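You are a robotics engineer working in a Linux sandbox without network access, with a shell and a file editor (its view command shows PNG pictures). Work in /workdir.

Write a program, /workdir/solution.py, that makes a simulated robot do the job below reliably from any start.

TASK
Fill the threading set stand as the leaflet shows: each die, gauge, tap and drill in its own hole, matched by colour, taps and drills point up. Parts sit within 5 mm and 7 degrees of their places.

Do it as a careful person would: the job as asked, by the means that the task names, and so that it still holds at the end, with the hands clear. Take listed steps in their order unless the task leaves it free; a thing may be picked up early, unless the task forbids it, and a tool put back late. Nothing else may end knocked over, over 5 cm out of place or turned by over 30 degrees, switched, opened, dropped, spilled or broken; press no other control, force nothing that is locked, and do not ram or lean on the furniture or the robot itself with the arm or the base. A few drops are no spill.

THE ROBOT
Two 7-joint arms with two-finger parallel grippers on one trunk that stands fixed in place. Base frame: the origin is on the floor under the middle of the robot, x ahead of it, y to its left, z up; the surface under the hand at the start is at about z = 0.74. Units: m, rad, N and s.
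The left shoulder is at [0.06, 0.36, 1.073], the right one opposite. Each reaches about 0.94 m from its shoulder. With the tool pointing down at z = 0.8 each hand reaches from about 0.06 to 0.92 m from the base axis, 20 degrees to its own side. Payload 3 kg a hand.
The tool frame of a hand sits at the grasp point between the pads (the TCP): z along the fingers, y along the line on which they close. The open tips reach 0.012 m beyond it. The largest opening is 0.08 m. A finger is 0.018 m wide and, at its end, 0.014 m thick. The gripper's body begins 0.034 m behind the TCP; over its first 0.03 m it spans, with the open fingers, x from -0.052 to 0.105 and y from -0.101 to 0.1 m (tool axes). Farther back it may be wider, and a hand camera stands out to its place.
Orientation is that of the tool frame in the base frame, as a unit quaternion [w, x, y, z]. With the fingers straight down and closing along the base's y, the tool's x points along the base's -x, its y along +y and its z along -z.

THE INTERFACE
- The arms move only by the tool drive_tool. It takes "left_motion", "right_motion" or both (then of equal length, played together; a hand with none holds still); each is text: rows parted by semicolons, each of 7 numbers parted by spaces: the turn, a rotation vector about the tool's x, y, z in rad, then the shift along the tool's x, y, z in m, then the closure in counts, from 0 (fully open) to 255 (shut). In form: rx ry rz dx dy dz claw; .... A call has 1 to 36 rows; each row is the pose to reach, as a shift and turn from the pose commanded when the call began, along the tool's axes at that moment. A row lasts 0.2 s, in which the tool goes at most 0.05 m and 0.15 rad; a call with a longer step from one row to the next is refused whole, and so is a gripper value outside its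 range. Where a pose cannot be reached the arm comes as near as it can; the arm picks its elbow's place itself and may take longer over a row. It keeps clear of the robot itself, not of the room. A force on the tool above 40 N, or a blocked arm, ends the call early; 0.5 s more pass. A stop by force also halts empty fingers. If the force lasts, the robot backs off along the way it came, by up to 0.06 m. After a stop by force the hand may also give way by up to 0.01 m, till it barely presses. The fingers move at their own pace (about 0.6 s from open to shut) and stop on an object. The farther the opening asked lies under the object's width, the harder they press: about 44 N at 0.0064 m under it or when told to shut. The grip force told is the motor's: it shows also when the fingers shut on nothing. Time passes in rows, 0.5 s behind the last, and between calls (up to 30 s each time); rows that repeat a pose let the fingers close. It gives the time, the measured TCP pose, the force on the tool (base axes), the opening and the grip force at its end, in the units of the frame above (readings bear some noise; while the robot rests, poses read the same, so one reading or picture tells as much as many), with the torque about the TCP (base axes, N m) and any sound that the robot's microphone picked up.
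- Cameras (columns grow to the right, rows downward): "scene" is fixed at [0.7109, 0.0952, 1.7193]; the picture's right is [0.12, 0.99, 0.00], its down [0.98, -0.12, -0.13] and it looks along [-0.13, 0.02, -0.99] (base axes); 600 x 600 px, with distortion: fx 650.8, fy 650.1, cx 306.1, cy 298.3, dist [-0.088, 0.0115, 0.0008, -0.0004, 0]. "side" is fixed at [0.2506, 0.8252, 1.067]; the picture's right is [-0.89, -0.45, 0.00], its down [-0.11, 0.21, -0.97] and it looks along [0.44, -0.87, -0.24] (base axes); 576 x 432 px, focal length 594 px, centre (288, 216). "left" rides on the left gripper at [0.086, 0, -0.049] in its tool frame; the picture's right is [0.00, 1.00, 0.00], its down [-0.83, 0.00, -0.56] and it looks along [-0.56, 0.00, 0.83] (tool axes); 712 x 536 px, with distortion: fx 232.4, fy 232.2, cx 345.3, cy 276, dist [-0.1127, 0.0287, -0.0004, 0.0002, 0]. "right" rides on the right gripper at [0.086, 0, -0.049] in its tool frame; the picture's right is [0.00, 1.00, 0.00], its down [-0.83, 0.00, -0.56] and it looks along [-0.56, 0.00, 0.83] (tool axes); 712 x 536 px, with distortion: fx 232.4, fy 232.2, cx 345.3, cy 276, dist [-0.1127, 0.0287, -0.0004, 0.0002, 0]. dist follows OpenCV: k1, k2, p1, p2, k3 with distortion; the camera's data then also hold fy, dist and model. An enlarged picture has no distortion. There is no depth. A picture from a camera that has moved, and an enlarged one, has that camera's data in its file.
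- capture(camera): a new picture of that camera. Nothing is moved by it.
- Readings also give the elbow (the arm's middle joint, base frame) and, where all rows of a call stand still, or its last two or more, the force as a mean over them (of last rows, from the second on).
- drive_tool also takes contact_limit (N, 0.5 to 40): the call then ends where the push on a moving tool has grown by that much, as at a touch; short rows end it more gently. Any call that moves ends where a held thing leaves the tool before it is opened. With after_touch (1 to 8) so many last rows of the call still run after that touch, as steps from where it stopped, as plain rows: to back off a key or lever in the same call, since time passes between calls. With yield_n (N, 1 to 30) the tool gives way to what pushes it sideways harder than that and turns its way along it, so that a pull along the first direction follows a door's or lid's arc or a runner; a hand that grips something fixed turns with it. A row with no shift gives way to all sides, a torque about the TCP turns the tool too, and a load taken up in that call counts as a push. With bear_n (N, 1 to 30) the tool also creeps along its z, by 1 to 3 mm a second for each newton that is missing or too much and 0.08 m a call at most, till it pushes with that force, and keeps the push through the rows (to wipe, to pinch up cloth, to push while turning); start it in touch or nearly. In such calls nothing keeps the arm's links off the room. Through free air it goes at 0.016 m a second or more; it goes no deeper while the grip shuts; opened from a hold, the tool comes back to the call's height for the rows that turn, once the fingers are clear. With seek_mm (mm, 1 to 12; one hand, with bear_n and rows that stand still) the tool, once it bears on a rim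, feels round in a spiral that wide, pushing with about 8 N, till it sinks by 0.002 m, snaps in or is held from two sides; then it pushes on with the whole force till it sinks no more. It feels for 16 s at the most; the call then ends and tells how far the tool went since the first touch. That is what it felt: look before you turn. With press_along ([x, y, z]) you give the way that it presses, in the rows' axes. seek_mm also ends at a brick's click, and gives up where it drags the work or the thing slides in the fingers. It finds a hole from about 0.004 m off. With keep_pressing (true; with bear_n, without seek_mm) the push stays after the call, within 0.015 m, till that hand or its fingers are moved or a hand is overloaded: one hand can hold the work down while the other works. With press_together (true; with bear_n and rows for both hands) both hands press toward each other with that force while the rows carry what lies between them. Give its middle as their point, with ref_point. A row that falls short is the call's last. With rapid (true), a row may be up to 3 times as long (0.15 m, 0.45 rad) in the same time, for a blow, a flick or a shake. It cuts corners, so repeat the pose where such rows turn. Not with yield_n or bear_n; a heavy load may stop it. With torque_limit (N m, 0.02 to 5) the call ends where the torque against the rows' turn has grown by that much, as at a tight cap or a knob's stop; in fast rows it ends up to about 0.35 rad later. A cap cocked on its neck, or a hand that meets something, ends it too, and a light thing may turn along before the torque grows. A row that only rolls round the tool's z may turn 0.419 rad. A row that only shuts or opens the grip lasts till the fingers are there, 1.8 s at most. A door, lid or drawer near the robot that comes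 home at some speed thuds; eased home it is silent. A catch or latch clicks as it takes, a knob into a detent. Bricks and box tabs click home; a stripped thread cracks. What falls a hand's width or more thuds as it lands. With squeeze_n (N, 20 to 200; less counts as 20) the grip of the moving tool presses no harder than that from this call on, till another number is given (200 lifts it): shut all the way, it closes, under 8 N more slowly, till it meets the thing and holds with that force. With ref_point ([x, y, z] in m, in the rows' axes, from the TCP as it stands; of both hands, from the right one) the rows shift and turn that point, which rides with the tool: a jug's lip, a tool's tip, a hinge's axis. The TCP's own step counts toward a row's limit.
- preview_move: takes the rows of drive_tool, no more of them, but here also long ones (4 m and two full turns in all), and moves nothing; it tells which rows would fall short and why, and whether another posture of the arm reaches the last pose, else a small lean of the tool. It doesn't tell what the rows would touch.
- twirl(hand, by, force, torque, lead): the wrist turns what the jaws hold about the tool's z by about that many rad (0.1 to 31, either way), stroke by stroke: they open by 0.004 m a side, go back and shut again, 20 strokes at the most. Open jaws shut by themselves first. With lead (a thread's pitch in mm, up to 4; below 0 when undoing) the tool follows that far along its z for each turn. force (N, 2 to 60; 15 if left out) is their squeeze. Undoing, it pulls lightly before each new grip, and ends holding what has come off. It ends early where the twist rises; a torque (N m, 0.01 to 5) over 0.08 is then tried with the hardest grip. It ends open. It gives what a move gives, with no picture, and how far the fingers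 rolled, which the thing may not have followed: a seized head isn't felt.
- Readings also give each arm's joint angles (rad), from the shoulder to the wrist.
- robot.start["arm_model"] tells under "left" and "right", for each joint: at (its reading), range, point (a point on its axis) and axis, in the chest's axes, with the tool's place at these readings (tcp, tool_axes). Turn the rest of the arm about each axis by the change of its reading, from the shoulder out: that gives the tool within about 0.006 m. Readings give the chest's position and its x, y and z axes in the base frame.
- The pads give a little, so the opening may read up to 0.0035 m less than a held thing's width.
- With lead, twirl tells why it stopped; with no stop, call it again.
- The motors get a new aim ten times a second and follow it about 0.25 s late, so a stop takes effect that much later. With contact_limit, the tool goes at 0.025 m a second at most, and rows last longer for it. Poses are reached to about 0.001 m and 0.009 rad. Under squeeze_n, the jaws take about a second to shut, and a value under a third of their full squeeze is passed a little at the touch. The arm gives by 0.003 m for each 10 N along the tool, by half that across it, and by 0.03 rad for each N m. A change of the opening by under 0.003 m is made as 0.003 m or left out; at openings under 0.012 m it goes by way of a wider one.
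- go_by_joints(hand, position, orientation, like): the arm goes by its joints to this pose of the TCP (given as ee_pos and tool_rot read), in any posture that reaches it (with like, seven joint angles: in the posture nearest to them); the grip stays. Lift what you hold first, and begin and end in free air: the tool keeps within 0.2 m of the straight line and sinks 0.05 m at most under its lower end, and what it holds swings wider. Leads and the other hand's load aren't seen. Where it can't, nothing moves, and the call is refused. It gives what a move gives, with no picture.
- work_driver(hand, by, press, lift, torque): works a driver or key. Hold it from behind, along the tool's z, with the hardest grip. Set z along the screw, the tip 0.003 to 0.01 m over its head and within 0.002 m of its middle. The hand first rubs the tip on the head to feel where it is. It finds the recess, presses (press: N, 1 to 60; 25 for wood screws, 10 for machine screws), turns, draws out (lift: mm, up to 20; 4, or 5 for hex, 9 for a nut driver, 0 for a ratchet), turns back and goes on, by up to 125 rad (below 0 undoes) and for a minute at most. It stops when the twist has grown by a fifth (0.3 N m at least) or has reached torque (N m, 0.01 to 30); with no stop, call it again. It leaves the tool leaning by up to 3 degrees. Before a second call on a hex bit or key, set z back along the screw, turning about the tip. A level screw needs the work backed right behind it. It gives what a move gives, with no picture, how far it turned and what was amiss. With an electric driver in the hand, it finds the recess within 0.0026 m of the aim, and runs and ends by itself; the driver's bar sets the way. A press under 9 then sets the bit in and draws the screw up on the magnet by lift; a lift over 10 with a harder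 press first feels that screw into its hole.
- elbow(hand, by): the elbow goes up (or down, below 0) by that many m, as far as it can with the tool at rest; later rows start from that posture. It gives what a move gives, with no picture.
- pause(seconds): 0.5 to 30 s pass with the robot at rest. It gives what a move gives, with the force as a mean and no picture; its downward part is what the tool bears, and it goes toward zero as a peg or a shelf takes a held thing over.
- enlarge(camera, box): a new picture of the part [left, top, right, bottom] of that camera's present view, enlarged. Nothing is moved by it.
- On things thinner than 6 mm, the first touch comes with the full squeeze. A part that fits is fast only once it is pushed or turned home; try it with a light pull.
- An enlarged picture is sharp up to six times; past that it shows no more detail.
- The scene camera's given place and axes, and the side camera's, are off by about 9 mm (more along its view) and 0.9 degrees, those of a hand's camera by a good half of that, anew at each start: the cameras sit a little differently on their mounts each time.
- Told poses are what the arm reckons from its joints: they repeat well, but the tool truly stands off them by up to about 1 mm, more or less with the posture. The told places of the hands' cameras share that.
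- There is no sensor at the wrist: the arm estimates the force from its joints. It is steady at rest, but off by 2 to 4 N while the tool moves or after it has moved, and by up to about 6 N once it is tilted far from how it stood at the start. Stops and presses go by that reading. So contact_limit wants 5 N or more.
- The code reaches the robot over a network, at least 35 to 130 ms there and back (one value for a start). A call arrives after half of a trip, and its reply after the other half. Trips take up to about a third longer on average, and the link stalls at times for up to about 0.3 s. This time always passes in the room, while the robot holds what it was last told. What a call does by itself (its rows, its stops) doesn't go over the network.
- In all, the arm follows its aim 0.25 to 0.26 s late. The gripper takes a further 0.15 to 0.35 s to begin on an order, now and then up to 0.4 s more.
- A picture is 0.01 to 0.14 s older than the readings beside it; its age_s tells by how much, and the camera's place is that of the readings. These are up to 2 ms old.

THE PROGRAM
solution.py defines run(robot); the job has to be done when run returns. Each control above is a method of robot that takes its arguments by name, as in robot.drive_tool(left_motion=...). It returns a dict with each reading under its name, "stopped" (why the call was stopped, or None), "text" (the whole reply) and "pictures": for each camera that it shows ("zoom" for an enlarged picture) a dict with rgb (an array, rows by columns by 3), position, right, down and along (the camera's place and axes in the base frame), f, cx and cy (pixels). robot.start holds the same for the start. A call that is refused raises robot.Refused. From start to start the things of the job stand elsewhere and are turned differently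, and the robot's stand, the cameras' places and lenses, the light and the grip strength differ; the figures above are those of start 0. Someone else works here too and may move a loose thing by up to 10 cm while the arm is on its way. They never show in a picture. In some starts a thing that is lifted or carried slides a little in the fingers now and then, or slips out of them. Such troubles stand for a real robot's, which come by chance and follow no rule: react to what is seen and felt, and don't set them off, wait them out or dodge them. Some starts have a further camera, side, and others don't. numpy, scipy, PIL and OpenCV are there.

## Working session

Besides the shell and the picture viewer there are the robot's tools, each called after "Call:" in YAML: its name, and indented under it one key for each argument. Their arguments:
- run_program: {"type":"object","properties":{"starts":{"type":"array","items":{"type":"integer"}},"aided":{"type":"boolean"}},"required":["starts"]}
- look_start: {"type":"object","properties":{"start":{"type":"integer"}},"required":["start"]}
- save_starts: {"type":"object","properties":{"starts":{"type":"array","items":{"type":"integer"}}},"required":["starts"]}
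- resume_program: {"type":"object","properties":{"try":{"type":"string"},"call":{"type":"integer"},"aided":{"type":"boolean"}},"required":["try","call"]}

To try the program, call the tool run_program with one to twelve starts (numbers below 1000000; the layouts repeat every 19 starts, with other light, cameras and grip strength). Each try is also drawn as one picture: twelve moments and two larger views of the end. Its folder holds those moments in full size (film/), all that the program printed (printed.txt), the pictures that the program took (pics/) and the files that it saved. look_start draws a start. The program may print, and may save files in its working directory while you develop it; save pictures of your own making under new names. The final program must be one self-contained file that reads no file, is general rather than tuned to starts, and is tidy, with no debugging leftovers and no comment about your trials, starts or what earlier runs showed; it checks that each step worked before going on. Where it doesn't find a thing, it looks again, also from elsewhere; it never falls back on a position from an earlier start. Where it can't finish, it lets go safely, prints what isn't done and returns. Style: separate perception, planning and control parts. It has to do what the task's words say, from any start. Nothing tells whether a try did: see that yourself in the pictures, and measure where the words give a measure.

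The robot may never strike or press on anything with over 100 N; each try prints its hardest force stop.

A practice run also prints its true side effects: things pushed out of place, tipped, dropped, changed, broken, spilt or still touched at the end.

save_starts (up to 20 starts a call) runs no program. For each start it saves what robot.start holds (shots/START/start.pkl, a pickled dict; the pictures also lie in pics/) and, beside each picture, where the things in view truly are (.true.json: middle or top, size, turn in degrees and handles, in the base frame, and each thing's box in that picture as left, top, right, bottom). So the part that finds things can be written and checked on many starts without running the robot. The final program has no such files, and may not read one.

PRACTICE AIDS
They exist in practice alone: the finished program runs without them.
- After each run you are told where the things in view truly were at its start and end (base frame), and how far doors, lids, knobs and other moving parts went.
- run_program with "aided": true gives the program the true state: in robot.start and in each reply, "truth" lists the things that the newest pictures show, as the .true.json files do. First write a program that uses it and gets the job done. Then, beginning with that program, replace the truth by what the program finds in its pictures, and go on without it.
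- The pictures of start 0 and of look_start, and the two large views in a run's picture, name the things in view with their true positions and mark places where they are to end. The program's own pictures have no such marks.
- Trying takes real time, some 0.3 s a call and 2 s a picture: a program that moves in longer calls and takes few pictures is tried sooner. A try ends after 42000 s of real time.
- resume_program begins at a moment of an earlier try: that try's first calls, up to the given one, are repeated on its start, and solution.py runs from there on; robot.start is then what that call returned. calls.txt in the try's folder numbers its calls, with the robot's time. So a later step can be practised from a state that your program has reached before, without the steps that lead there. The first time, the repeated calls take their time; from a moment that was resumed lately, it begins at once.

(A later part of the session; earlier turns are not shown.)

```bash
cd /workdir && cat src/1_model.py src/2_views.py
```

```text
"""Fill the threading set stand: dies, then gauges, taps and drills, each into the hole of its colour.

The file has five parts: what is known of the things (model), finding them in pictures (perception),
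choosing grasps and ways (planning), moving the arms (control) and the job itself (task).
"""
import contextlib
import copy
import functools
import itertools

import cv2
import numpy as np
from scipy.spatial.transform import Rotation

# ======================================================================================================
# Model: poses, and the shapes of the stand and its parts
# ======================================================================================================

MM = 1e-3
UP = np.array([0.0, 0.0, 1.0])
HANDS = ("left", "right")
COLOURS = ("yellow", "blue", "red", "green")
KINDS = ("die", "gauge", "tap", "drill")  # in the leaflet's order
MARK, BODY, VAGUE = range(3)  # areas of a part's surface: the telling one, the less sure one, and the rest

TABLE_Z = 0.74
RACK_Z = TABLE_Z + 26 * MM
STAND_Z = TABLE_Z + 36 * MM
RING_Z = STAND_Z + 0.6 * MM  # the printed rings, where the stand's frame has its origin
STAND_HALF = np.array([0.12, 0.09])
WOOD_TINT = np.array([0.125, 0.0, -0.29])  # logarithms of red, green and blue over green
LEAFLET_SLOPE = 2.0
LEAFLET_TOP = TABLE_Z + 0.28


def unit(v):
    return v / np.maximum(np.linalg.norm(v, axis=-1, keepdims=True), 1e-12)


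def turn(vector):
    return Rotation.from_rotvec(vector).as_matrix()


def about_up(angle):
    return turn(UP * angle)


def wrap(angle, period=2 * np.pi):
    return (angle + period / 2) % period - period / 2


def grid(*axes):
    return np.stack(np.meshgrid(*axes, indexing="ij"), -1).reshape(-1, len(axes))


class Pose:
    """A rigid frame: rotation matrix R and origin p."""

    def __init__(self, R=None, p=(0, 0, 0)):
        self.R = np.eye(3) if R is None else np.array(R, float)
        self.p = np.array(p, float)

    def __call__(self, points):
        return np.asarray(points) @ self.R.T + self.p

    def __matmul__(self, other):
        return Pose(self.R @ other.R, self(other.p))

    def inverse(self):
        return Pose(self.R.T, -self.R.T @ self.p)

    def shifted(self, by):
        return Pose(self.R, self.p + by)

    def nudged(self, step):
        """This frame shifted by step[:3] and turned about its origin by step[3:], in the outer axes."""
        return Pose(turn(step[3:]) @ self.R, self.p + step[:3])

    def swung(self, vector, centre):
        """This frame turned about a point."""
        return Pose(turn(vector), centre) @ self.shifted(-centre)

    def step_to(self, other):
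        return np.r_[other.p - self.p, Rotation.from_matrix(other.R @ self.R.T).as_rotvec()]

    @property
    def axis(self):
        return self.R[:, 2]

    @property
    def lean(self):
        return np.arccos(np.clip(self.R[2, 2], -1, 1))

    @property
    def yaw(self):
        return np.arctan2(self.R[1, 0], self.R[0, 0])


def axes_along(z, y):
    """The axes with this z whose y is nearest to the given one."""
    y = unit(y - z * (y @ z))
    return np.column_stack([np.cross(y, z), y, z])


def lying_pose(axis, point, height):
    """The frame of a part with this axis and a level y, whose point at that height over its foot is given."""
    return Pose(axes_along(axis, np.cross(UP, axis)), point - axis * height)


def joint_twists(model, chest, angles):
    """For each joint of an arm: the shift and turn, at the base's origin, that one rad of it gives the hand."""
    frame, twists = chest, []
    for point, axis, at, angle in zip(model["point"], model["axis"], model["at"], angles):
        twists.append(np.r_[np.cross(frame(point), frame.R @ axis), frame.R @ axis])
        frame = frame @ Pose().swung(np.multiply(axis, angle - at), np.array(point))
    return np.array(twists)


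class Calibration:
    """How a camera truly sits: the shift and turn of its mount, and how far each joint is off its reading."""

    SPREAD = np.array([6 * MM] * 3 + [0.01] * 3 + [0.0035] * 7)

    def __init__(self, mount=(0,) * 6, joints=(0,) * 7):
        self.mount, self.joints = np.array(mount, float), np.array(joints, float)

    def plus(self, step):
        return Calibration(self.mount + step[:6], self.joints + step[6:])

    def arm_error(self, twists):
        """What takes a told pose of the hand to the true one."""
        return Pose().nudged(self.joints @ twists)

    def camera_pose(self, told, twists):
        return self.arm_error(twists) @ told @ Pose().nudged(self.mount)


class Part:
    """One part of the set. Its frame has the origin at its foot and z along its axis; a gauge's flats face +-y."""

    LENGTH = dict(die=(9, 11, 14, 18), gauge=(66, 70, 74, 78), tap=(72, 80, 89, 102), drill=(109, 117, 133, 160))
    FOOT = dict(die=(25, 30, 38, 45), gauge=(8, 10, 12, 16), tap=(8, 10, 9, 12.5), drill=(6.8, 8.5, 10.2, 14))
    HEAD = dict(die=(25, 30, 38, 45), gauge=(12, 14, 16, 20), tap=(8, 10, 12, 16), drill=(6.8, 8.5, 10.2, 14))
    ROW = dict(die=-52, gauge=-2, tap=36, drill=73)
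    RACK_DEPTH = dict(die=0, gauge=20, tap=22, drill=22)
    HOLE_DEPTH = dict(die=5, gauge=20, tap=22, drill=22)

    def __init__(self, kind, colour):
        size = COLOURS.index(colour)
        self.kind, self.colour, self.name = kind, colour, f"{colour} {kind}"
        self.length = self.LENGTH[kind][size] * MM
        self.foot_radius = self.FOOT[kind][size] * MM / 2
        self.head_radius = self.HEAD[kind][size] * MM / 2
        self.rack_depth = self.RACK_DEPTH[kind] * MM
        self.hole_depth = self.HOLE_DEPTH[kind] * MM
        self.hole = np.array([-87 + 58 * size, self.ROW[kind], 0]) * MM
        self.ring_radius = self.foot_radius + 3.7 * MM
        metal = "brass" if kind == "tap" else "steel"
        self.mark, self.body, self.paint = (metal, colour, BODY) if kind == "die" else (colour, metal, MARK)
        self.mesh = Mesh(self.profile(), self.paint)
        marked = self.mesh.centres[self.mesh.area == MARK, 2]
        self.paint_height = (marked.min() + marked.max()) / 2

    def radius_at(self, height):
        """The outer radius, a gauge's corners included."""
        wide = self.head_radius * (1.155 if self.kind == "gauge" else 1)
        return np.where(height > (20 * MM if self.kind == "gauge" else 0.6 * self.length), wide, self.foot_radius)

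    def spine(self, pose):
        """Points along the axis and the radius at each."""
        heights = np.linspace(0, self.length, int(self.length / (3 * MM)) + 2)
        return pose(heights[:, None] * UP), self.radius_at(heights)

    def profile(self):
        """Rings from the foot up: height and radius in mm, the area from there on, and whether it is six-sided."""
        top, foot, head = self.length / MM, self.foot_radius / MM, self.head_radius / MM
        if self.kind == "die":
            bevel, band = 0.5 + 0.02 * top, 0.29 * top
            return [(0, 0, VAGUE), (0, 0.7 * foot, MARK), (0, 0.85 * foot, MARK), (0, foot - bevel, VAGUE),
                    (bevel, foot, BODY), (band, foot, VAGUE), (top - band, foot, BODY), (top - bevel, foot, MARK),
                    (top, foot - bevel, MARK), (top, 0.85 * foot, MARK), (top, 0.7 * foot, VAGUE), (top, 0, VAGUE)]
        if self.kind == "gauge":
            return [(0, 0, VAGUE), (0, foot - 0.1, VAGUE), (2, foot - 0.1, BODY), (15, foot - 0.1, VAGUE),
                    (15, 0.7 * foot, VAGUE), (20, 0.7 * foot, MARK), (20, head - 1, MARK, True),
                    (21, head, MARK, True), (top - 1, head, MARK, True), (top, head - 1, MARK, True), (top, 0, MARK)]
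        if self.kind == "tap":
            return [(0, 0, VAGUE), (0, foot, VAGUE), (13, foot, BODY), (24, foot, MARK), (33, foot, BODY),
                    (0.66 * top, foot, BODY), (0.68 * top, 0.93 * head, BODY), (top, 0.85 * head, BODY), (top, 0, BODY)]
        return [(0, 0, BODY), (0, foot - 0.6, BODY), (0.6, foot, BODY), (24, foot, MARK), (33, foot, BODY),
                (top - 0.6 * foot, foot, BODY), (top, 0, BODY)]


class Mesh:
    """A turned shape as small faces, with the edges between them, each listed once from either side."""

    SIDES = 36

    def __init__(self, profile, paint):
        angles = np.arange(self.SIDES) * 2 * np.pi / self.SIDES
        circle = np.c_[np.cos(angles), np.sin(angles), 0 * angles]
        hexagon = circle / np.cos(wrap(angles - np.pi / 6, np.pi / 3))[:, None]
        rings = [((hexagon if six else circle * 1.0025) * radius + UP * z) * MM for z, radius, _, *six in profile]
        corners, areas = [], []
        for low, high, (_, _, area, *_) in zip(rings, rings[1:], profile):
            pieces = int(np.ceil(max(high[0, 2] - low[0, 2], 1e-9) / ((1.5 if area == MARK else 4) * MM)))
            corners += [low + (high - low) * k / pieces for k in range(pieces)]
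            areas += [area] * pieces
        corners = np.array(corners + rings[-1:])
        beside = np.roll(corners, -1, 1)
        self.heights, self.radii = corners[:, 0, 2], np.linalg.norm(corners[..., :2], axis=2).min(1)
        self.corners = corners.reshape(-1, 3)
        self.centres = ((corners + beside)[:-1] + (corners + beside)[1:]).reshape(-1, 3) / 4
        self.normals = unit(np.cross(beside[1:] - corners[:-1], corners[1:] - beside[:-1])).reshape(-1, 3)
        self.area = np.repeat(areas, self.SIDES)
        face = np.arange(len(self.centres)).reshape(-1, self.SIDES)
        pairs = np.r_[np.c_[face[:-1].ravel(), face[1:].ravel()], np.c_[np.roll(face, 1, 1).ravel(), face.ravel()]]
        self.inner, self.outer = np.r_[pairs, pairs[:, ::-1]].T
        starts = np.concatenate([corners[1:-1], corners[:-1]] * 2).reshape(-1, 3)
        ends = np.concatenate([beside[1:-1], corners[1:]] * 2).reshape(-1, 3)
        self.edge_points, self.edge_tangents = (starts + ends) / 2, unit(ends - starts)
        within, beyond = self.area[self.inner], self.area[self.outer]
        self.border = (within == MARK) & (beyond == BODY) | (within == paint) & (beyond != paint)
        bent = np.sum(self.normals[self.inner] * self.normals[self.outer], 1) < 0.85
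        self.crease = bent & (within == MARK) & (beyond == MARK) & (self.inner < self.outer)

    def hidden(self, points, eye):
        """Which points the shape itself hides from the eye."""
        along = points[:, None] + unit(eye - points)[:, None] * np.arange(2, 40, 2)[:, None] * MM
        radius = np.interp(along[..., 2], self.heights, self.radii, left=0, right=0)
        return np.any(np.linalg.norm(along[..., :2], axis=2) < radius - 0.4 * MM, 1)

    def seen_from(self, eye):
        """Faces in sight (centres, areas), and the outline (points, tangents, way out, area within)."""
        facing = np.sum(self.normals * unit(eye - self.centres), 1)
        inner, outer = self.inner, self.outer
        rim = (facing[inner] > 0) & (facing[outer] <= 0) & (self.area[inner] != VAGUE)
        border = self.border & (np.minimum(facing[inner], facing[outer]) > 0)
        crease = self.crease & (np.minimum(facing[inner], facing[outer]) > 0.15)
        outward = np.where(rim[:, None], self.normals[inner] + self.normals[outer],
                           self.edge_points - self.centres[inner])
        glancing = (np.abs(self.normals[inner, 2]) > 0.9) & (facing[inner] < 0.3)  # such a face looks grey
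        within = np.where(crease | glancing, VAGUE, self.area[inner])
        edges = np.flatnonzero(rim | border | crease)
        edges = edges[~self.hidden(self.edge_points[edges], eye)]
        faces = np.flatnonzero((facing > 0.25) & (self.area != VAGUE))[::5]
        faces = faces[~self.hidden(self.centres[faces], eye)]
        return ((self.centres[faces], self.area[faces]),
                (self.edge_points[edges], self.edge_tangents[edges], unit(outward[edges]), within[edges]))


PARTS = [Part(kind, colour) for kind in KINDS for colour in COLOURS]


# ======================================================================================================
# Perception: pictures
# ======================================================================================================

class View:
    """One picture with its camera's geometry and its colour maps."""

    def __init__(self, picture, twists, calibration, cast):
        self.picture, self.rgb, self.twists, self.cast = picture, picture["rgb"], twists, np.array(cast, np.float32)
        self.size = np.array(self.rgb.shape[1::-1])
        self.focal = np.array([picture["f"], picture.get("fy", picture["f"])], float)
        self.centre = np.array([picture["cx"], picture["cy"]]) - 0.5
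        self.dist = np.array(picture.get("dist", np.zeros(5)), float)
        axes = np.column_stack([picture["right"], picture["down"], picture["along"]])
        self.told = Pose(Rotation.from_matrix(axes).as_matrix(), picture["position"])
        self.pose = calibration.camera_pose(self.told, twists)
        self._maps = {}

    def project(self, points, pose=None):
        """Pixels of points; those behind the camera or far outside its view land off the picture."""
        pose = pose or self.pose
        local = (np.asarray(points) - pose.p) @ pose.R
        depth = np.maximum(local[..., 2], 1e-4)
        x, y = local[..., 0] / depth, local[..., 1] / depth
        if self.dist.any():
            k1, k2, p1, p2, _ = self.dist
            r2 = np.minimum(x * x + y * y, 6.0)
            gain = 1 + r2 * (k1 + k2 * r2)
            x, y = (x * gain + 2 * p1 * x * y + p2 * (r2 + 2 * x * x),
                    y * gain + 2 * p2 * x * y + p1 * (r2 + 2 * y * y))
        return np.stack([x, y], -1) * self.focal + self.centre

    def rays(self, pixels):
        matrix = np.array([[self.focal[0], 0, self.centre[0]], [0, self.focal[1], self.centre[1]], [0, 0, 1]])
        flat = cv2.undistortPoints(np.array(pixels, float).reshape(-1, 1, 2), matrix, self.dist)[:, 0]
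        return unit(np.c_[flat, np.ones(len(flat))]) @ self.pose.R.T

    def on_level(self, pixels, z):
        rays = self.rays(pixels)
        return self.pose.p + rays * (z - self.pose.p[2]) / rays[:, 2:]

    def inside(self, pixels, border=2):
        return np.all((pixels >= border) & (pixels <= self.size - 1 - border), -1)

    def pixels_per_metre(self, point):
        return self.focal[0] / max((point - self.pose.p) @ self.pose.axis, 0.01)

    def map(self, name):
        """In thousandths: 'log' is the picture's logarithm; a colour's name gives how strongly each pixel has it."""
        if name not in self._maps:
            if name == "log":
                result = np.log(cv2.GaussianBlur(self.rgb.astype(np.float32), (0, 0), 0.7) + 14) - self.cast
            else:
                log = self.map("log") * np.float32(1e-3)
                result = colour_strength(log, name) * (self.glint(log) if name == "brass" else 1)
            self._maps[name] = np.int16(result * 1000)
        return self._maps[name]

    def glint(self, log):
        """How much the brightness varies within a few mm, which is all that tells brass from shaded wood."""
        distance = max(self.pose.p[2] - STAND_Z, 0.1) / max(-self.pose.axis[2], 0.5)
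        window = np.ones((2 * int(np.clip(1.5 * MM * self.focal[0] / distance + 0.5, 1, 15)) + 1,) * 2)
        return ramp(cv2.morphologyEx(log[..., 1], cv2.MORPH_GRADIENT, window), 0.15, 0.45)

    def sample(self, name, pixels):
        """A map's values at any array of pixels; zero off the picture."""
        flat = np.clip(pixels, -9, 9999).reshape(-1, 2)
        count, width = len(flat), 1024
        padded = np.zeros(((count // width + 1) * width, 2), np.float32)
        padded[:count] = flat
        image = self.map(name)
        values = cv2.remap(image, padded.reshape(-1, width, 2), None, cv2.INTER_LINEAR) * np.float32(1e-3)
        return values.reshape((-1,) + image.shape[2:])[:count].reshape(pixels.shape[:-1] + image.shape[2:])


def ramp(value, zero, one):
    return np.clip((value - zero) / (one - zero), 0, 1)


def colour_strength(log, colour):
    """Zero on wood. For the four colours near one on the stand's printed rings and more on the parts."""
    r, g, b = log[..., 0], log[..., 1], log[..., 2]
    if colour == "steel":
        return 1.25 * ramp(g - b, 0.29, 0.19) * ramp(g - b, -0.3, -0.2) * ramp(np.abs(r - g - 0.05), 0.2, 0.13)
    if colour == "brass":
        return 1.25 * ramp(g - b, 0.08, 0.18) * ramp(g - b, 0.9, 0.7) * ramp(np.abs(r - g - 0.08), 0.22, 0.14)
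    if colour == "red":
        strength = (r - np.maximum(g, b) - 0.3) / 0.45
    elif colour == "green":
        strength = (g - np.maximum(r, b) + 0.05) / 0.45
    elif colour == "blue":
        strength = (b - np.maximum(r, g) + 0.03) / 0.45
    else:
        strength = (g - b - 0.38 - 3 * np.maximum(np.abs(r - g - 0.2) - 0.25, 0)) / 0.5
    return np.maximum(strength, 0)


def colour_cast(view, stand):
    """The camera's colour cast, from how the stand's bare wood looks in one of its views."""
    pixels = view.project(stand(grid(np.arange(-0.1, 0.1, 0.004), np.arange(-0.08, 0.08, 0.004), [0])))
    log = view.sample("log", pixels[view.inside(pixels)]) + view.cast
    return np.median(log - log[:, 1:2], 0) - WOOD_TINT


def peak(profiles, offsets):
    """Place (between the samples) and height of each row's highest point."""
    rows = np.arange(len(profiles))
    best = np.clip(profiles.argmax(1), 1, profiles.shape[1] - 2)
    before, top, after = profiles[rows, best - 1], profiles[rows, best], profiles[rows, best + 1]
    fraction = np.clip(0.5 * (before - after) / np.minimum(before - 2 * top + after, -1e-9), -1, 1)
    interior = top >= np.maximum(before, after)
    return offsets[best] + fraction * (offsets[1] - offsets[0]), top * interior


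def across(view, pose, outline):
    """Pixels of an outline's points, its outward normals in the picture, and how many pixels a mm outward makes."""
    points, tangents, outward = outline[:3]
    pixels = view.project(pose(points))
    normals = unit(view.project(pose(points + tangents * 1e-5)) - pixels)[:, ::-1] * [-1, 1]
    per_mm = np.sum((view.project(pose(points + outward * 0.1 * MM)) - pixels) * normals, 1) * 10
    return pixels, normals * np.where(per_mm < 0, -1, 1)[:, None], np.abs(per_mm)


def contrast_across(view, colour, pixels, side):
    """How much of a colour ends at these pixels going outward or, with no colour, how much anything changes."""
    inner, outer = (view.sample(colour or "log", pixels + sign * side) for sign in (-1, 1))
    if colour:
        return np.minimum(inner, 2.5) - np.minimum(outer, 2.5)
    change = inner - outer
    brightness = change.mean(-1)
    return np.hypot(brightness, 2 * np.linalg.norm(change - brightness[..., None], axis=-1))


class Edges:
    """The edges in one view that lie nearest, within reach, to an outline at a given pose."""

    def __init__(self, view, pose, outline, colour, reach, contrast):
        pixels, normals, per_mm = across(view, pose, outline)
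        offsets = np.linspace(-1, 1, 25)
        span = np.maximum(per_mm * reach / MM, 2.5)
        line = pixels[:, None] + (span[:, None] * offsets)[..., None] * normals[:, None]
        side = normals[:, None] * np.maximum(np.clip(0.5 * per_mm, 0.8, 1.5), span / 16)[:, None, None]
        offset, height = peak(contrast_across(view, colour, line, side) * (1 - 0.4 * offsets ** 2), offsets)
        good = (height > contrast) & (per_mm > 0.7) & view.inside(line[:, [0, -1]]).all(1)
        self.view, self.points, self.normals = view, outline[0][good], normals[good]
        self.pixels = (pixels + (offset * span)[:, None] * normals)[good]

    def residuals(self, pose):
        """Distances in pixels from the found edges to the outline."""
        return np.sum((self.view.project(pose(self.points)) - self.pixels) * self.normals, 1)

    def misfit(self, pose, noise, bias):
        """The residuals over their noise. Neighbours err alike, and all may lie in or out by a common bias."""
        residuals, count = self.residuals(pose), max(len(self.points), 1)
        noise *= np.sqrt(max(count / 40, 1))
        kept = 1 / np.sqrt(1 + count * (bias / noise) ** 2)
        return (residuals - (1 - kept) * residuals.sum() / count) / noise


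def robust_solve(residuals, start, sigma, rounds=4):
    """Gauss-Newton with outliers weighed down and a prior of zero +- sigma; gives the solution and its covariance."""
    x, sigma = np.array(start, float), np.asarray(sigma, float)
    for _ in range(rounds):
        r = residuals(x)
        slopes = np.column_stack([(residuals(x + step) - r) / 1e-6 for step in np.eye(len(x)) * 1e-6])
        weighted = slopes.T / (1 + (r / 2) ** 2)
        information = weighted @ slopes + np.diag(sigma ** -2)
        x = x - np.linalg.solve(information, weighted @ r + x / sigma ** 2)
    return x, np.linalg.inv(information)


# ======================================================================================================
# Perception: the stand
# ======================================================================================================

def search_stand(view, centre, half, yaws, cell=1.5 * MM):
    """Rough pose of the stand's top, by matching its sixteen rings against the view laid flat, and a 0..1 score."""
    margin = 0.14
    xs, ys = (np.arange(c - h - margin, c + h + margin, cell) for c, h in zip(centre, half))
    pixels = view.project(grid(xs, ys, [RING_Z])).reshape(len(xs), len(ys), 2)
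    painted = {colour: np.minimum(view.sample(colour, pixels), 0.6) / 0.6 for colour in COLOURS}
    distance = np.hypot(*np.mgrid[-24:25, -24:25]) * cell
    responses = []
    for part in PARTS:
        ring = np.abs(distance - part.ring_radius + 1.3 * MM) < 1.1 * MM
        around = np.abs(distance - part.ring_radius - 3 * MM) < 1.1 * MM
        kernel = (ring / ring.sum() - around / around.sum()).astype(np.float32)
        response = cv2.filter2D(painted[part.colour], -1, kernel)
        responses.append(cv2.GaussianBlur(cv2.dilate(np.maximum(response, 0), np.ones((3, 3))), (0, 0), 1))
    edge = int(margin / cell)
    rows, columns = len(xs) - 2 * edge, len(ys) - 2 * edge
    best = (-1.0, None)
    for yaw in yaws:
        total = np.zeros((rows, columns), np.float32)
        for part, response in zip(PARTS, responses):
            i, j = np.round((about_up(yaw) @ part.hole)[:2] / cell).astype(int) + edge
            total += response[i:i + rows, j:j + columns]
        i, j = np.unravel_index(total.argmax(), total.shape)
        if total[i, j] / len(PARTS) > best[0]:
            best = (total[i, j] / len(PARTS), Pose(about_up(yaw), [xs[i + edge], ys[j + edge], RING_Z]))
    return best[1], best[0]


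def ring_edges(view, stand, reach):
    """The outer edges of the sixteen rings, one Edges each."""
    found = []
    for part in PARTS:
        angles = np.linspace(0, 2 * np.pi, 48 if part.kind == "die" else 24, endpoint=False)
        outward = np.c_[np.cos(angles), np.sin(angles), 0 * angles]
        outline = (part.hole + part.ring_radius * outward, np.cross(UP, outward), outward)
        found.append(Edges(view, stand, outline, part.colour, reach, contrast=0.2))
    return found


def fit_stand(views, guess, known):
    """The stand's pose as views from one place show it, and how many rings agree with it."""
    sigma = [2 * MM, 2 * MM, 1 * MM, 0.004, 0.004, 0.006] if known else [10 * MM, 10 * MM, 20 * MM, 0.02, 0.02, 0.05]
    step, rings = np.zeros(6), []
    for reach, noise in ((3 * MM, 3.0), (2 * MM, 1.5), (1.2 * MM, 0.7), (0.8 * MM, 0.4)):
        rings = [ring for view in views for ring in ring_edges(view, guess.nudged(step), reach)]
        step, _ = robust_solve(
            lambda x: np.concatenate([ring.residuals(guess.nudged(x)) for ring in rings]) / noise, step, sigma)
    stand = guess.nudged(step)
    matched = np.array([np.sum(np.abs(ring.residuals(stand)) < 1) >= 9 for ring in rings])
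    return stand, int(matched.reshape(len(views), -1).any(0).sum())


def calibrate(sightings, calibrations, guess):
    """Better calibrations of both hands' cameras, the stand's pose, and the worst miss that remains.
    Each hand has a list of sightings: a view, and the stand's pose in that view's camera frame."""
    def unpack(x):
        return (guess.nudged(np.r_[x[:2], 0, 0, 0, x[2]]),
                {hand: calibrations[hand].plus(step) for hand, step in zip(HANDS, x[3:].reshape(2, -1))})

    def misses(x):
        stand, tried = unpack(x)
        return np.array([stand.step_to(tried[hand].camera_pose(view.told, view.twists) @ seen)
                         for hand in HANDS for view, seen in sightings[hand]])

    sigma, noise = np.r_[0.05, 0.05, 0.1, np.tile(Calibration.SPREAD, 2)], [0.25 * MM] * 3 + [0.001] * 3
    x, _ = robust_solve(lambda x: (misses(x) / noise).ravel(), np.zeros(len(sigma)), sigma, rounds=25)
    return *unpack(x), np.abs(misses(x)[:, :3]).max()


def level(stand):
    """A pose of the stand with its tilt and height put right."""
    return Pose(about_up(stand.yaw), [stand.p[0], stand.p[1], RING_Z])


# ======================================================================================================
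# Perception: the surroundings
# ======================================================================================================

CELL = 2 * MM
MAP_X, MAP_Y = np.arange(0.1, 1.2, CELL), np.arange(-0.8, 0.8, CELL)
MAP_POINTS = grid(MAP_X, MAP_Y, [TABLE_Z]).reshape(len(MAP_X), len(MAP_Y), 3)


def cell_of(points):
    i = np.clip(np.rint((points[..., 0] - MAP_X[0]) / CELL).astype(int), 0, len(MAP_X) - 1)
    j = np.clip(np.rint((points[..., 1] - MAP_Y[0]) / CELL).astype(int), 0, len(MAP_Y) - 1)
    return i, j


def disc(radius):
    size = 2 * int(round(radius / CELL)) + 1
    return cv2.getStructuringElement(cv2.MORPH_ELLIPSE, (size, size))


def room_in(free):
    """How far each cell of the map is from one that is not free."""
    return cv2.distanceTransform(free.astype(np.uint8), cv2.DIST_L2, 5) * CELL


def find_leaflet(view, stand):
    """Frame on the line behind the stand where the white leaflet meets the table; its x points away."""
    ahead, skew = grid(np.arange(0.08, 0.5, CELL), np.radians(np.arange(-15, 16))).T[:, :, None]
    along = np.linspace(-0.15, 0.15, 40)

    def whiteness(offset):
        x = stand.p[0] + ahead + offset - np.tan(skew) * along
        points = np.stack(np.broadcast_arrays(x, stand.p[1] + along, TABLE_Z), -1)
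        return view.sample("log", view.project(points))[..., 2]

    score = np.clip(whiteness(3 * MM) - np.maximum(whiteness(-3 * MM), whiteness(-12 * MM)), -0.3, 0.3).mean(1)
    nearest = ahead[score >= 0.75 * score.max(), 0].min()
    best = np.argmax(score * (ahead[:, 0] < nearest + 15 * MM))
    return Pose(about_up(skew[best, 0]), [stand.p[0] + ahead[best, 0], stand.p[1], TABLE_Z])


def map_clutter(view, stand):
    """Where the view shows something other than bare table or the stand; things as small as the parts are left out."""
    log = view.sample("log", view.project(MAP_POINTS))
    tint = log - log[..., 1:2] - WOOD_TINT
    wood = (np.abs(tint[..., 0]) < 0.06) & (np.abs(tint[..., 2] + 0.02) < 0.15) & (log[..., 1] > 0)
    other = cv2.medianBlur((~wood & ~covered_by_stand(stand, 20 * MM)).astype(np.uint8), 9)
    return cv2.morphologyEx(other, cv2.MORPH_OPEN, disc(24 * MM)) > 0


def map_racks(slots):
    """Where the racks are, from the places of the parts that stand in them."""
    mask = np.zeros(MAP_POINTS.shape[:2], np.uint8)
    if not len(slots):
        return mask > 0
    cells = np.column_stack(cell_of(np.array(slots))[::-1])
    for cell in cells:
        cv2.circle(mask, (int(cell[0]), int(cell[1])), int(70 * MM / CELL), 1, -1)
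    count, labels = cv2.connectedComponents(mask)
    mask[:] = 0
    for label in range(1, count):
        middle, size, angle = cv2.minAreaRect(cells[labels[cells[:, 1], cells[:, 0]] == label].astype(np.float32))
        size = np.array(size) + 49 * MM / CELL
        cv2.fillConvexPoly(mask, np.int32(np.rint(cv2.boxPoints((middle, tuple(size), angle)))), 1)
    return mask > 0


def covered_by_stand(stand, margin=0.0):
    return (np.abs(stand.inverse()(MAP_POINTS)[..., :2]) < STAND_HALF + margin).all(-1)
```

```bash
cd /workdir && cat src/3_parts.py
```

```text
# ======================================================================================================
# Perception: the parts
# ======================================================================================================

SURE, ENOUGH = 0.62, 0.45  # scores of sightings


def in_sight(view, part, pose, floor):
    """The part's faces and outline as the view's camera sees them, without what lies under the floor."""
    faces, outline = part.mesh.seen_from(pose.inverse()(view.pose.p))
    if part.kind == "gauge" and floor == STAND_Z:
        floor += 15 * MM  # lower down, its outline runs into the ring of the same colour
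    return [tuple(column[pose(group[0])[:, 2] > floor] for column in group) for group in (faces, outline)]


def shaded(part, floor):
    """In a hole of the stand, a die's paint is too dark to tell."""
    return part.kind == "die" and floor == STAND_Z


def likeness(view, part, pose, floor, shifts, slack=0.7 * MM):
    """How well (0..1) the view agrees with the part at this pose under each shift; NaN where it does not show."""
    (centres, area), outline = in_sight(view, part, pose, floor)
    middle = pose([0, 0, part.paint_height])
    scale = view.pixels_per_metre(middle)
    if scale < 0.8 / MM or not len(centres):
        return np.full(len(shifts), np.nan)
    moved = (view.project(middle + shifts) - view.project(middle))[:, None]
    spots = view.project(pose(centres)) + moved
    pixels, normals, _ = across(view, pose, outline)
    pixels, side = pixels + moved, normals * max(slack * scale, 1.3)

    def share(where, value):
        inside = view.inside(where)
        return (np.clip(value, 0, 1) * inside).sum(1), inside.sum(1)

    def filled(which, colour, full):
        return share(spots[:, area == which], view.sample(colour, spots[:, area == which]) / full)

    def bounded(which, colour, full):
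        along = outline[3] == which
        return share(pixels[:, along], contrast_across(view, colour, pixels[:, along], side[along]) / full)

    edge = bounded(MARK, None, 0.45) if part.kind == "die" else bounded(MARK, part.mark, 0.9)
    fill, rim = (total / (count + 1) for total, count in (filled(MARK, part.mark, 1.2), edge))
    mark = np.sqrt(fill * rim)
    shine, flank = ((total + 4 * mark) / (count + 4)
                    for total, count in (filled(BODY, part.body, 1.0), bounded(BODY, None, 0.35)))
    weight = 0.15 if part.kind == "gauge" or shaded(part, floor) else 0.5
    score = mark ** (1 - weight) * (0.75 * shine + 0.25 * flank) ** weight
    shows = view.inside(view.project(middle + shifts), border=5)
    return np.where(shows, score ** 2 if part.kind == "die" else score, np.nan)  # any bare disc is half a die


def best_shift(views, part, pose, floor, shifts=np.zeros((1, 3)), slack=0.7 * MM, share=0.5):
    """The shifted pose that the views agree with best, and how well. Only a share of the views need be unblocked."""
    scores = -np.sort(-np.array([likeness(view, part, pose, floor, shifts, slack) for view in views]), 0)
    count = np.maximum(np.ceil(np.sum(~np.isnan(scores), 0) * share), min(len(views), 2))
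    mean = np.sum(np.nan_to_num(scores) * (np.arange(len(views))[:, None] < count), 0) / count
    return pose.shifted(shifts[mean.argmax()]), mean.max()


def part_edges(view, part, pose, floor, reach):
    """Groups of the part's edges, each with its noise in proportion to that of the paint's edges."""
    outline = in_sight(view, part, pose, floor)[1]
    painted = outline[3] == part.paint
    telling = (outline[3] == MARK) & ~painted
    groups = [(painted & (not shaded(part, floor)), part.colour, 0.3, 1), (telling, None, 0.15, 1.5),
              (~painted & ~telling, None, 0.08, 3)]
    return [(Edges(view, pose, [column[which] for column in outline], colour, reach, contrast), noise)
            for which, colour, contrast, noise in groups]


def fit_part(views, part, prior, sigma, floor=0.0, pivot=0.0, y=None, start=None, reaches=(2, 1.2, 0.7, 0.4), blur=0.0):
    """The pose that fits the edges. sigma is the prior's spread along and about axes that have their origin
    at the pivot's height, their z along the part and their y as given, or else the part's own."""
    frame = Pose(prior.R if y is None else axes_along(prior.axis, y), prior(UP * pivot))
    in_frame = frame.inverse() @ prior

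    def pose_at(x):
        return frame @ Pose().nudged(x) @ in_frame

    def misfits(x):
        pose = pose_at(x)
        return np.concatenate([edges.misfit(pose, noise, bias) for edges, noise, bias in groups])

    step = np.zeros(6) if start is None else Pose().step_to(frame.inverse() @ start @ in_frame.inverse())
    for reach in reaches:
        groups = []
        for view in views:
            scale = view.pixels_per_metre(prior.p)
            noise = np.hypot(0.6, np.hypot(reach * MM / 4, blur) * scale)
            groups += [(edges, noise * factor, 0.25 * MM * scale)
                       for edges, factor in part_edges(view, part, pose_at(step), floor, reach * MM)]
        step, _ = robust_solve(misfits, step, sigma, 3)
    return pose_at(step)


class Sighting:
    """Where a part is: its pose, the level under which it is hidden in a hole, how well the pictures agree,
    and the part whose hole in the stand it sits in, if any."""

    def __init__(self, pose, floor, score=1.0, hole_of=None):
        self.pose, self.floor, self.score, self.hole_of = pose, floor, score, hole_of

    @property
    def upright(self):
        return self.pose.axis[2] > 0.9

    @property
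    def sure(self):
        return self.score >= (0.5 if self.hole_of else SURE if self.upright else 0.75)

    @property
    def frame(self):
        """The pose that a grasp goes by; for a lying part it is the one with a level y."""
        return self.pose if self.upright else lying_pose(self.pose.axis, self.pose.p, 0)

    @property
    def depth(self):
        return max(self.floor - self.pose.p[2], 0)


NOT_SEEN = Sighting(Pose(), 0.0, 0.0)


def seat_in(stand, owner):
    """Where a part is that sits in the owner's hole."""
    return Sighting(Pose(p=stand(owner.hole) + UP * (STAND_Z - RING_Z - owner.hole_depth)), STAND_Z, hole_of=owner)


def square(half, step):
    steps = np.arange(-half, half + step / 2, step)
    return grid(steps, steps, [0])


def refine(views, part, guess, sigma, half=2 * MM, blur=0.0):
    """A sighting near a guessed one: the best shift (and a gauge's best spin), then the fit to the edges."""
    spins = np.radians([0, 15, 30, -15] if part.kind == "gauge" else [0])
    pose = guess.pose
    if half > 3 * MM:
        pose, _ = best_shift(views, part, pose, guess.floor, square(half, 1.5 * MM), 1.5 * MM)
    pose, _ = max((best_shift(views, part, pose @ Pose(about_up(spin)), guess.floor, square(1.5 * MM, 0.5 * MM))
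                   for spin in spins), key=lambda found: found[1])
    sigma = list(sigma) + [0.3 if part.kind == "gauge" else 1e-4]
    pose = fit_part(views, part, pose, sigma, guess.floor, part.paint_height, guess.frame.R[:, 1],
                    reaches=(1.5, 1, 0.6, 0.4), blur=blur)
    return Sighting(pose, guess.floor, best_shift(views, part, pose, guess.floor)[1])


def refine_either_way(views, part, guess, sigma, half=2 * MM, blur=0.0):
    """The same, but a slender part that lies may also run the other way from its paint."""
    seen = refine(views, part, guess, sigma, half, blur)
    if seen.upright or part.kind == "die":
        return seen
    turned = lying_pose(-seen.pose.axis, seen.pose(UP * part.paint_height), part.paint_height)
    other = refine(views, part, Sighting(turned, seen.floor), sigma, blur=blur)
    return other if other.score > seen.score + 0.02 else seen


def resting(guess):
    """The spread of a guess whose height and lean are known."""
    return [2 * MM, 2 * MM, 0.15 * MM, 0.002, 0.002] if guess.upright else [0.4 * MM, 2 * MM, 2 * MM, 0.05, 0.01]


def look_again(view, part, before):
    """A sighting from one close view. That tells little of heights, so they are taken to be as before."""
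    return refine_either_way([view], part, before, resting(before), 8 * MM, 0.2 * MM)


def fit_in_hole(views, part, seat):
    """A sighting at a hole of the stand, where a slender part may lean and a die may be caught on the rim."""
    middle = seat.pose.p + UP * seat.depth / 2
    slack = seat.hole_of.foot_radius - part.foot_radius + 0.5 * MM
    axes = [about_up(angle)[:, 0] for angle in np.radians(np.arange(0, 360, 45))]
    if part.kind == "die":
        guesses = [Pose(turn(axis * seat.depth / 2 / part.foot_radius), middle + np.cross(UP, axis) * 1.5 * MM)
                   for axis in axes]
    else:
        guesses = [seat.pose.swung(axis * 1.6 * slack / seat.depth, middle) for axis in axes]
    rough = [best_shift(views, part, guess, seat.floor, square(1 * MM, 1 * MM), 1 * MM, share=1)
             for guess in [seat.pose] + guesses]
    if max(score for _, score in rough) < 0.2:
        return Sighting(seat.pose, seat.floor, 0.0)
    straight, leaning = (refine(views, part, Sighting(pose, seat.floor), [0.5 * MM, 0.5 * MM, 0.1 * MM, 0.02, 0.02],
                                blur=0.3 * MM) for pose, _ in (rough[0], max(rough[1:], key=lambda found: found[1])))
    if_straight, if_leaning = (best_shift(views, part, seen.pose, seat.floor, share=1)[1] for seen in (straight, leaning))
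    return judged(part, leaning if if_leaning > if_straight + 0.015 else straight, seat)


def judged(part, seen, seat):
    """The sighting, marked as one in that hole if it is."""
    slack = seat.hole_of.foot_radius - part.foot_radius + 0.5 * MM
    may_lean = np.radians(6) if part.kind == "die" else np.radians(3.5) + 2 * slack / seat.depth
    off = seen.pose(UP * seat.depth / 2) - seat.pose(UP * seat.depth / 2)
    if seen.score >= ENOUGH and np.hypot(*off[:2]) < 3 * MM + slack and off[2] < 1.8 * MM and seen.pose.lean < may_lean:
        return Sighting(seen.pose, seat.floor, seen.score, seat.hole_of)
    return seen


class Search:
    """Looks for parts in a set of views, wherever the hands can reach."""

    STEP = 1.5 * MM

    def __init__(self, views, stand, leaflet, found=(), refuted=()):
        self.views, self.stand, self.leaflet, self.found, self.refuted = views, stand, leaflet, dict(found), refuted
        self.xs, self.ys = np.arange(0.24, 1.06, self.STEP), np.arange(-0.6, 0.6, self.STEP)
        local = stand.inverse()(grid(self.xs, self.ys, [RING_Z]))[:, :2].reshape(len(self.xs), len(self.ys), 2)
        self.beside_stand = (np.abs(local) > STAND_HALF).any(-1)
        self._flat = {}

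    def flat(self, name, z):
        """The mean of a colour map over the views, laid flat at height z."""
        z = round(z / (2 * MM)) * 2 * MM
        if (name, z) not in self._flat:
            size = (len(self.ys), len(self.xs))
            total, count = np.zeros(size[::-1], np.float32), np.zeros(size[::-1], np.float32)
            for view in self.views:
                if view.dist.any():
                    continue
                origin = np.array([self.xs[0], self.ys[0], z]) - view.pose.p
                lens = np.array([[view.focal[0], 0, view.centre[0]], [0, view.focal[1], view.centre[1]], [0, 0, 1]])
                matrix = lens @ view.pose.R.T @ np.column_stack([[0, self.STEP, 0], [self.STEP, 0, 0], origin])
                laid = cv2.warpPerspective(view.map(name), matrix, size, flags=cv2.INTER_LINEAR | cv2.WARP_INVERSE_MAP,
                                           borderValue=-3e4) * np.float32(1e-3)
                depth = (matrix[2, 0] * np.arange(size[0]) + matrix[2, 2])[None] + matrix[2, 1] * np.arange(size[1])[:, None]
                shows = (laid >= 0) & (depth > 0) & (depth < view.focal[0] * MM)
                total += np.minimum(laid, 2) * shows
                count += shows
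            self._flat[name, z] = total / np.maximum(count, 2)
        return self._flat[name, z]

    def spots(self, response, least, count):
        """Places (x, y) of a response's highest peaks."""
        response = cv2.GaussianBlur(response, (0, 0), 1)
        i, j = np.nonzero((response >= cv2.dilate(response, np.ones((15, 15)))) & (response > least))
        order = np.argsort(-response[i, j])[:count]
        return np.c_[self.xs[i[order]], self.ys[j[order]]]

    def upright_guesses(self, part, floor, sunk):
        foot, possible = floor - sunk, self.beside_stand | (floor >= STAND_Z)
        if part.kind == "die":
            distance = np.hypot(*np.mgrid[-24:25, -24:25]) * self.STEP / part.foot_radius
            face, around = np.abs(distance - 0.82) < 0.13, np.abs(distance - 1.25) < 0.17
            kernel = (face / face.sum() - around / around.sum()).astype(np.float32)
            spots = self.spots(cv2.filter2D(self.flat("steel", foot + part.length), -1, kernel) * possible, 0.25, 5)
        else:
            offsets = (-16 * MM, 0, 16 * MM) if part.kind == "gauge" else (0,)
            paint = np.min([self.flat(part.colour, foot + part.paint_height + offset) for offset in offsets], 0)
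            spots = self.spots(cv2.morphologyEx(paint, cv2.MORPH_TOPHAT, np.ones((21, 21))) * possible, 0.35, 8)
        return [Sighting(Pose(p=[x, y, foot]), floor) for x, y in spots]

    def showing(self, point):
        """The few views that show a point most sharply, each from a different place."""
        views = [view for view in self.views if view.inside(view.project(point), border=8)]
        views.sort(key=lambda view: not view.inside(view.project(point), border=50))
        views = [view for k, view in enumerate(views)
                 if all(np.linalg.norm(view.told.p - other.told.p) > 5 * MM for other in views[:k])]
        return sorted(views, key=lambda view: -view.pixels_per_metre(point))[:6]

    def best_of(self, part, guesses, loose=False):
        """The best sighting near one of the guesses; only if loose may its height and lean differ from the guess."""
        shifts, rough = grid(*[np.arange(-4, 4.1, 2) * MM] * 3) if loose else square(3 * MM, 1.5 * MM), []
        for guess in guesses:
            views = self.showing(guess.pose([0, 0, part.paint_height]))
            if len(views) >= 2 and self.free(part, guess):
                pose, score = best_shift(views, part, guess.pose, guess.floor, shifts, 1.2 * MM)
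                rough.append((score, views, Sighting(pose, guess.floor)))
        rough.sort(key=lambda found: -found[0])
        found = [refine_either_way(views, part, guess, [4 * MM] * 3 + [0.15] * 2 if loose else resting(guess),
                                   blur=0.3 * MM) for score, views, guess in rough[:3] if score > 0.3]
        for seen in found:
            seen.score -= 0.08 * self.refutations(part, seen) + 0.02 * loose
        return max(found, key=lambda sighting: sighting.score, default=NOT_SEEN)

    def standing(self, part):
        """Guesses for a part in a rack or, if it is a stout one, on the table."""
        supports = [(RACK_Z, part.rack_depth)] + [(TABLE_Z, 0)] * (part.kind in ("die", "gauge"))
        return [guess for floor, sunk in supports for guess in self.upright_guesses(part, floor, sunk)]

    def perched(self, part, levels):
        return [Sighting(guess.pose, 0.0) for floor in levels for guess in self.upright_guesses(part, floor, 0)]

    def paint_spots(self, part):
        """Points in the room that have the part's colour and belong to nothing known."""
        levels = TABLE_Z + np.arange(4, 64, 4) * MM
        paint = np.array([cv2.GaussianBlur(self.flat(part.colour, z), (0, 0), 1.5) for z in levels])
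        spots = []
        for x, y in self.spots(cv2.morphologyEx(paint.max(0), cv2.MORPH_TOPHAT, np.ones((21, 21))), 0.35, 40):
            column = paint[:, np.abs(self.xs - x).argmin(), np.abs(self.ys - y).argmin()]
            spots.append(np.array([x, y, levels[column > 0.95 * column.max()].mean()]))
        return [spot for spot in spots if self.unexplained(spot)][:8]

    def fallen(self, part):
        """Guesses for a part that has come to rest squarely on something, and for one that leans."""
        spots, supports = self.paint_spots(part), (TABLE_Z, RACK_Z, STAND_Z)
        squarely = self.perched(part, supports)
        if part.kind == "die":
            on_edge = [Sighting(lying_pose(about_up(angle)[:, 0], spot, part.paint_height), 0.0)
                       for spot in spots[:3] for angle in np.radians(np.arange(0, 180, 15))]
            return squarely, squarely + on_edge + self.perched(part, (TABLE_Z + 14 * MM, STAND_Z + 6 * MM))
        height = part.head_radius if part.kind == "gauge" else part.foot_radius
        for spot, support in itertools.product(spots, supports):
            if abs(support + height - spot[2]) < 9 * MM:
                squarely += self.directions(part, np.r_[spot[:2], support + height], 1.5, [0])
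        return squarely, [guess for spot in spots for guess in self.directions(part, spot, 3, np.arange(-45, 80, 5))]

    def directions(self, part, spot, step, pitches):
        """The best ways that a slender part can run through a spot of its paint; the angles are in degrees."""
        yaw, pitch = np.radians(grid(np.arange(0, 360, step), pitches)).T
        axes = np.c_[np.cos(yaw) * np.cos(pitch), np.sin(yaw) * np.cos(pitch), np.sin(pitch)]
        views = self.showing(spot)[:5]
        heights = np.linspace(2 * MM, part.length - 2 * MM, 16)
        painted = heights > 21 * MM if part.kind == "gauge" else np.abs(heights - part.paint_height) < 5 * MM
        found = []
        for at in part.paint_height + np.arange(-20, 21, 5) * MM if part.kind == "gauge" else [part.paint_height]:
            points = spot + axes[:, None] * (heights - at)[:, None]
            points = points[possible := points[..., 2].min(1) > TABLE_Z - 2 * MM]
            score = np.zeros(len(points))
            for view in views:
                side = unit(np.cross(axes[possible][:, None], points - view.pose.p)) * (part.head_radius + 3 * MM)
                for name, which in ((part.mark, painted), (part.body, ~painted)):
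                    on, left, right = (np.minimum(view.sample(name, view.project((points + k * side)[:, which])), 1)
                                       for k in (0, -1, 1))
                    score += (on - 0.35 * (left + right)).sum(1)
            for _ in range(2 * bool(len(points))):
                axis = axes[possible][score.argmax()]
                found.append((score.max(), axis, at))
                score[axes[possible] @ axis > 0.9] = -np.inf
        found.sort(key=lambda entry: -entry[0])
        return [Sighting(lying_pose(axis, spot, at), 0.0) for _, axis, at in found[:3]]

    def unexplained(self, point):
        """Is this neither on a part already found, nor on a ring of the stand, nor on the leaflet?"""
        local = self.stand.inverse()(point)
        on_ring = any(abs(np.linalg.norm((local - part.hole)[:2]) - part.ring_radius + MM) < 3 * MM
                      for part in PARTS) and abs(local[2]) < 2.5 * MM
        on_part = any(np.min(np.linalg.norm(points - point, axis=1) - radii) < 2 * MM
                      for points, radii in (part.spine(seen.pose) for part, seen in self.found.items()))
        return not on_ring and not on_part and self.leaflet.inverse()(point)[0] < 5 * MM

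    def at_hole(self, part, owner):
        seat = seat_in(self.stand, owner)
        views = self.showing(seat.pose(UP * part.paint_height))
        return fit_in_hole(views, part, seat) if len(views) >= 2 else NOT_SEEN

    def find(self, expected):
        """Sightings of all parts that can be found; expected maps each part to a list of places to try first."""
        def best(sightings):
            return max(sightings, key=lambda seen: seen.score, default=NOT_SEEN)

        def as_expected(part):
            return best(self.at_hole(part, guess.hole_of or part) if guess.floor == STAND_Z
                        else self.best_of(part, [guess]) for guess in expected[part])

        def in_a_rack(part):
            return self.best_of(part, self.standing(part))

        def anywhere(part):
            squarely, leaning = self.fallen(part)
            seen = best([self.best_of(part, self.standing(part) + squarely),
                         self.best_of(part, expected[part] + leaning, loose=True)])
            at_home = self.at_hole(part, part)
            return at_home if at_home.score > seen.score - 0.05 else judged(part, seen, seat_in(self.stand, part))

        for look in (as_expected, in_a_rack, anywhere):
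            sightings = {part: look(part) for part in PARTS if part not in self.found}
            for part, seen in sorted(sightings.items(), key=lambda entry: -entry[1].score):
                if seen.score >= ENOUGH and (seen.sure or look is anywhere) and self.free(part, seen):
                    self.found[part] = seen
        return self.found

    def refutations(self, part, sighting):
        """How often a close look or a grasp has failed to find the part at this place."""
        middle = sighting.pose(UP * part.paint_height)
        return sum(other is part and np.linalg.norm(point - middle) < 12 * MM for other, point in self.refuted)

    def free(self, part, sighting):
        """Is this place not taken by another part?"""
        middle = sighting.pose(UP * part.paint_height)
        return all(np.min(np.linalg.norm(other.spine(seen.pose)[0] - middle, axis=1)) > 6 * MM
                   and (other.colour != part.colour
                        or np.linalg.norm(seen.pose(UP * other.paint_height) - middle) > 12 * MM)
                   for other, seen in self.found.items())


def between_pads(pose, tool):
    """A part's pose once the pads have drawn it into their middle plane."""
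    y = tool.R[:, 1]
    grip = pose(UP * pose.inverse()(tool.p)[2])
    swung = pose.swung(np.cross(pose.axis, unit(pose.axis - y * (pose.axis @ y))), grip)
    return swung.shifted(-y * ((grip - tool.p) @ y))


def fit_held(views, part, prior, tool, slide):
    """A held part's pose and score. Within the pads' middle plane it may have slid by about so much, and swung."""
    grip, y = prior.inverse()(tool.p)[2], tool.R[:, 1]
    shifts = grid(np.arange(-1, 1.1) * slide / 3, [0], np.arange(-5, 2.1, 1 / 3) * slide) @ axes_along(prior.axis, y).T
    start, _ = best_shift(views[:1], part, prior, 0.0, shifts, 1.0 * MM)
    spin = 0.05 if part.kind == "gauge" else 1e-4
    sigma = [0.25 * MM + slide / 10, 0.7 * MM, slide, 0.01, 0.009 + 4 * slide, spin]
    pose = fit_part(views, part, prior, sigma, 0.0, grip, y, start, blur=0.3 * MM)
    return pose, best_shift(views[:1], part, pose, 0.0)[1]


def search_held(side, own, part, prior, tool):
    """The same wherever it sits between the pads, from a view across them and one from the hand's own camera."""
    grip, y = prior.inverse()(tool.p)[2], tool.R[:, 1]
    shifts = grid(np.arange(-12, 12.1, 1.5), [0], np.arange(-30, 18.1, 1.5)) * MM @ axes_along(prior.axis, y).T
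    rough = [best_shift([side], part, prior.swung(y * swing, prior(UP * grip)), 0.0, shifts, 1.2 * MM)
             for swing in np.arange(-0.6, 0.61, 0.04)]
    rough.sort(key=lambda found: -found[1])
    sigma = [5 * MM, 0.7 * MM, 5 * MM, 0.01, 0.1, 0.2 if part.kind == "gauge" else 1e-4]
    poses = [fit_part([side], part, pose, sigma, 0.0, grip, y, reaches=(3, 2, 1), blur=0.3 * MM)
             for pose, _ in rough[:4]]
    poses = [fit_part([side, own], part, pose, sigma, 0.0, grip, y, blur=0.3 * MM) for pose in poses]
    return max((best_shift([side, own], part, pose, 0.0, slack=1 * MM) for pose in poses), key=lambda found: found[1])
```

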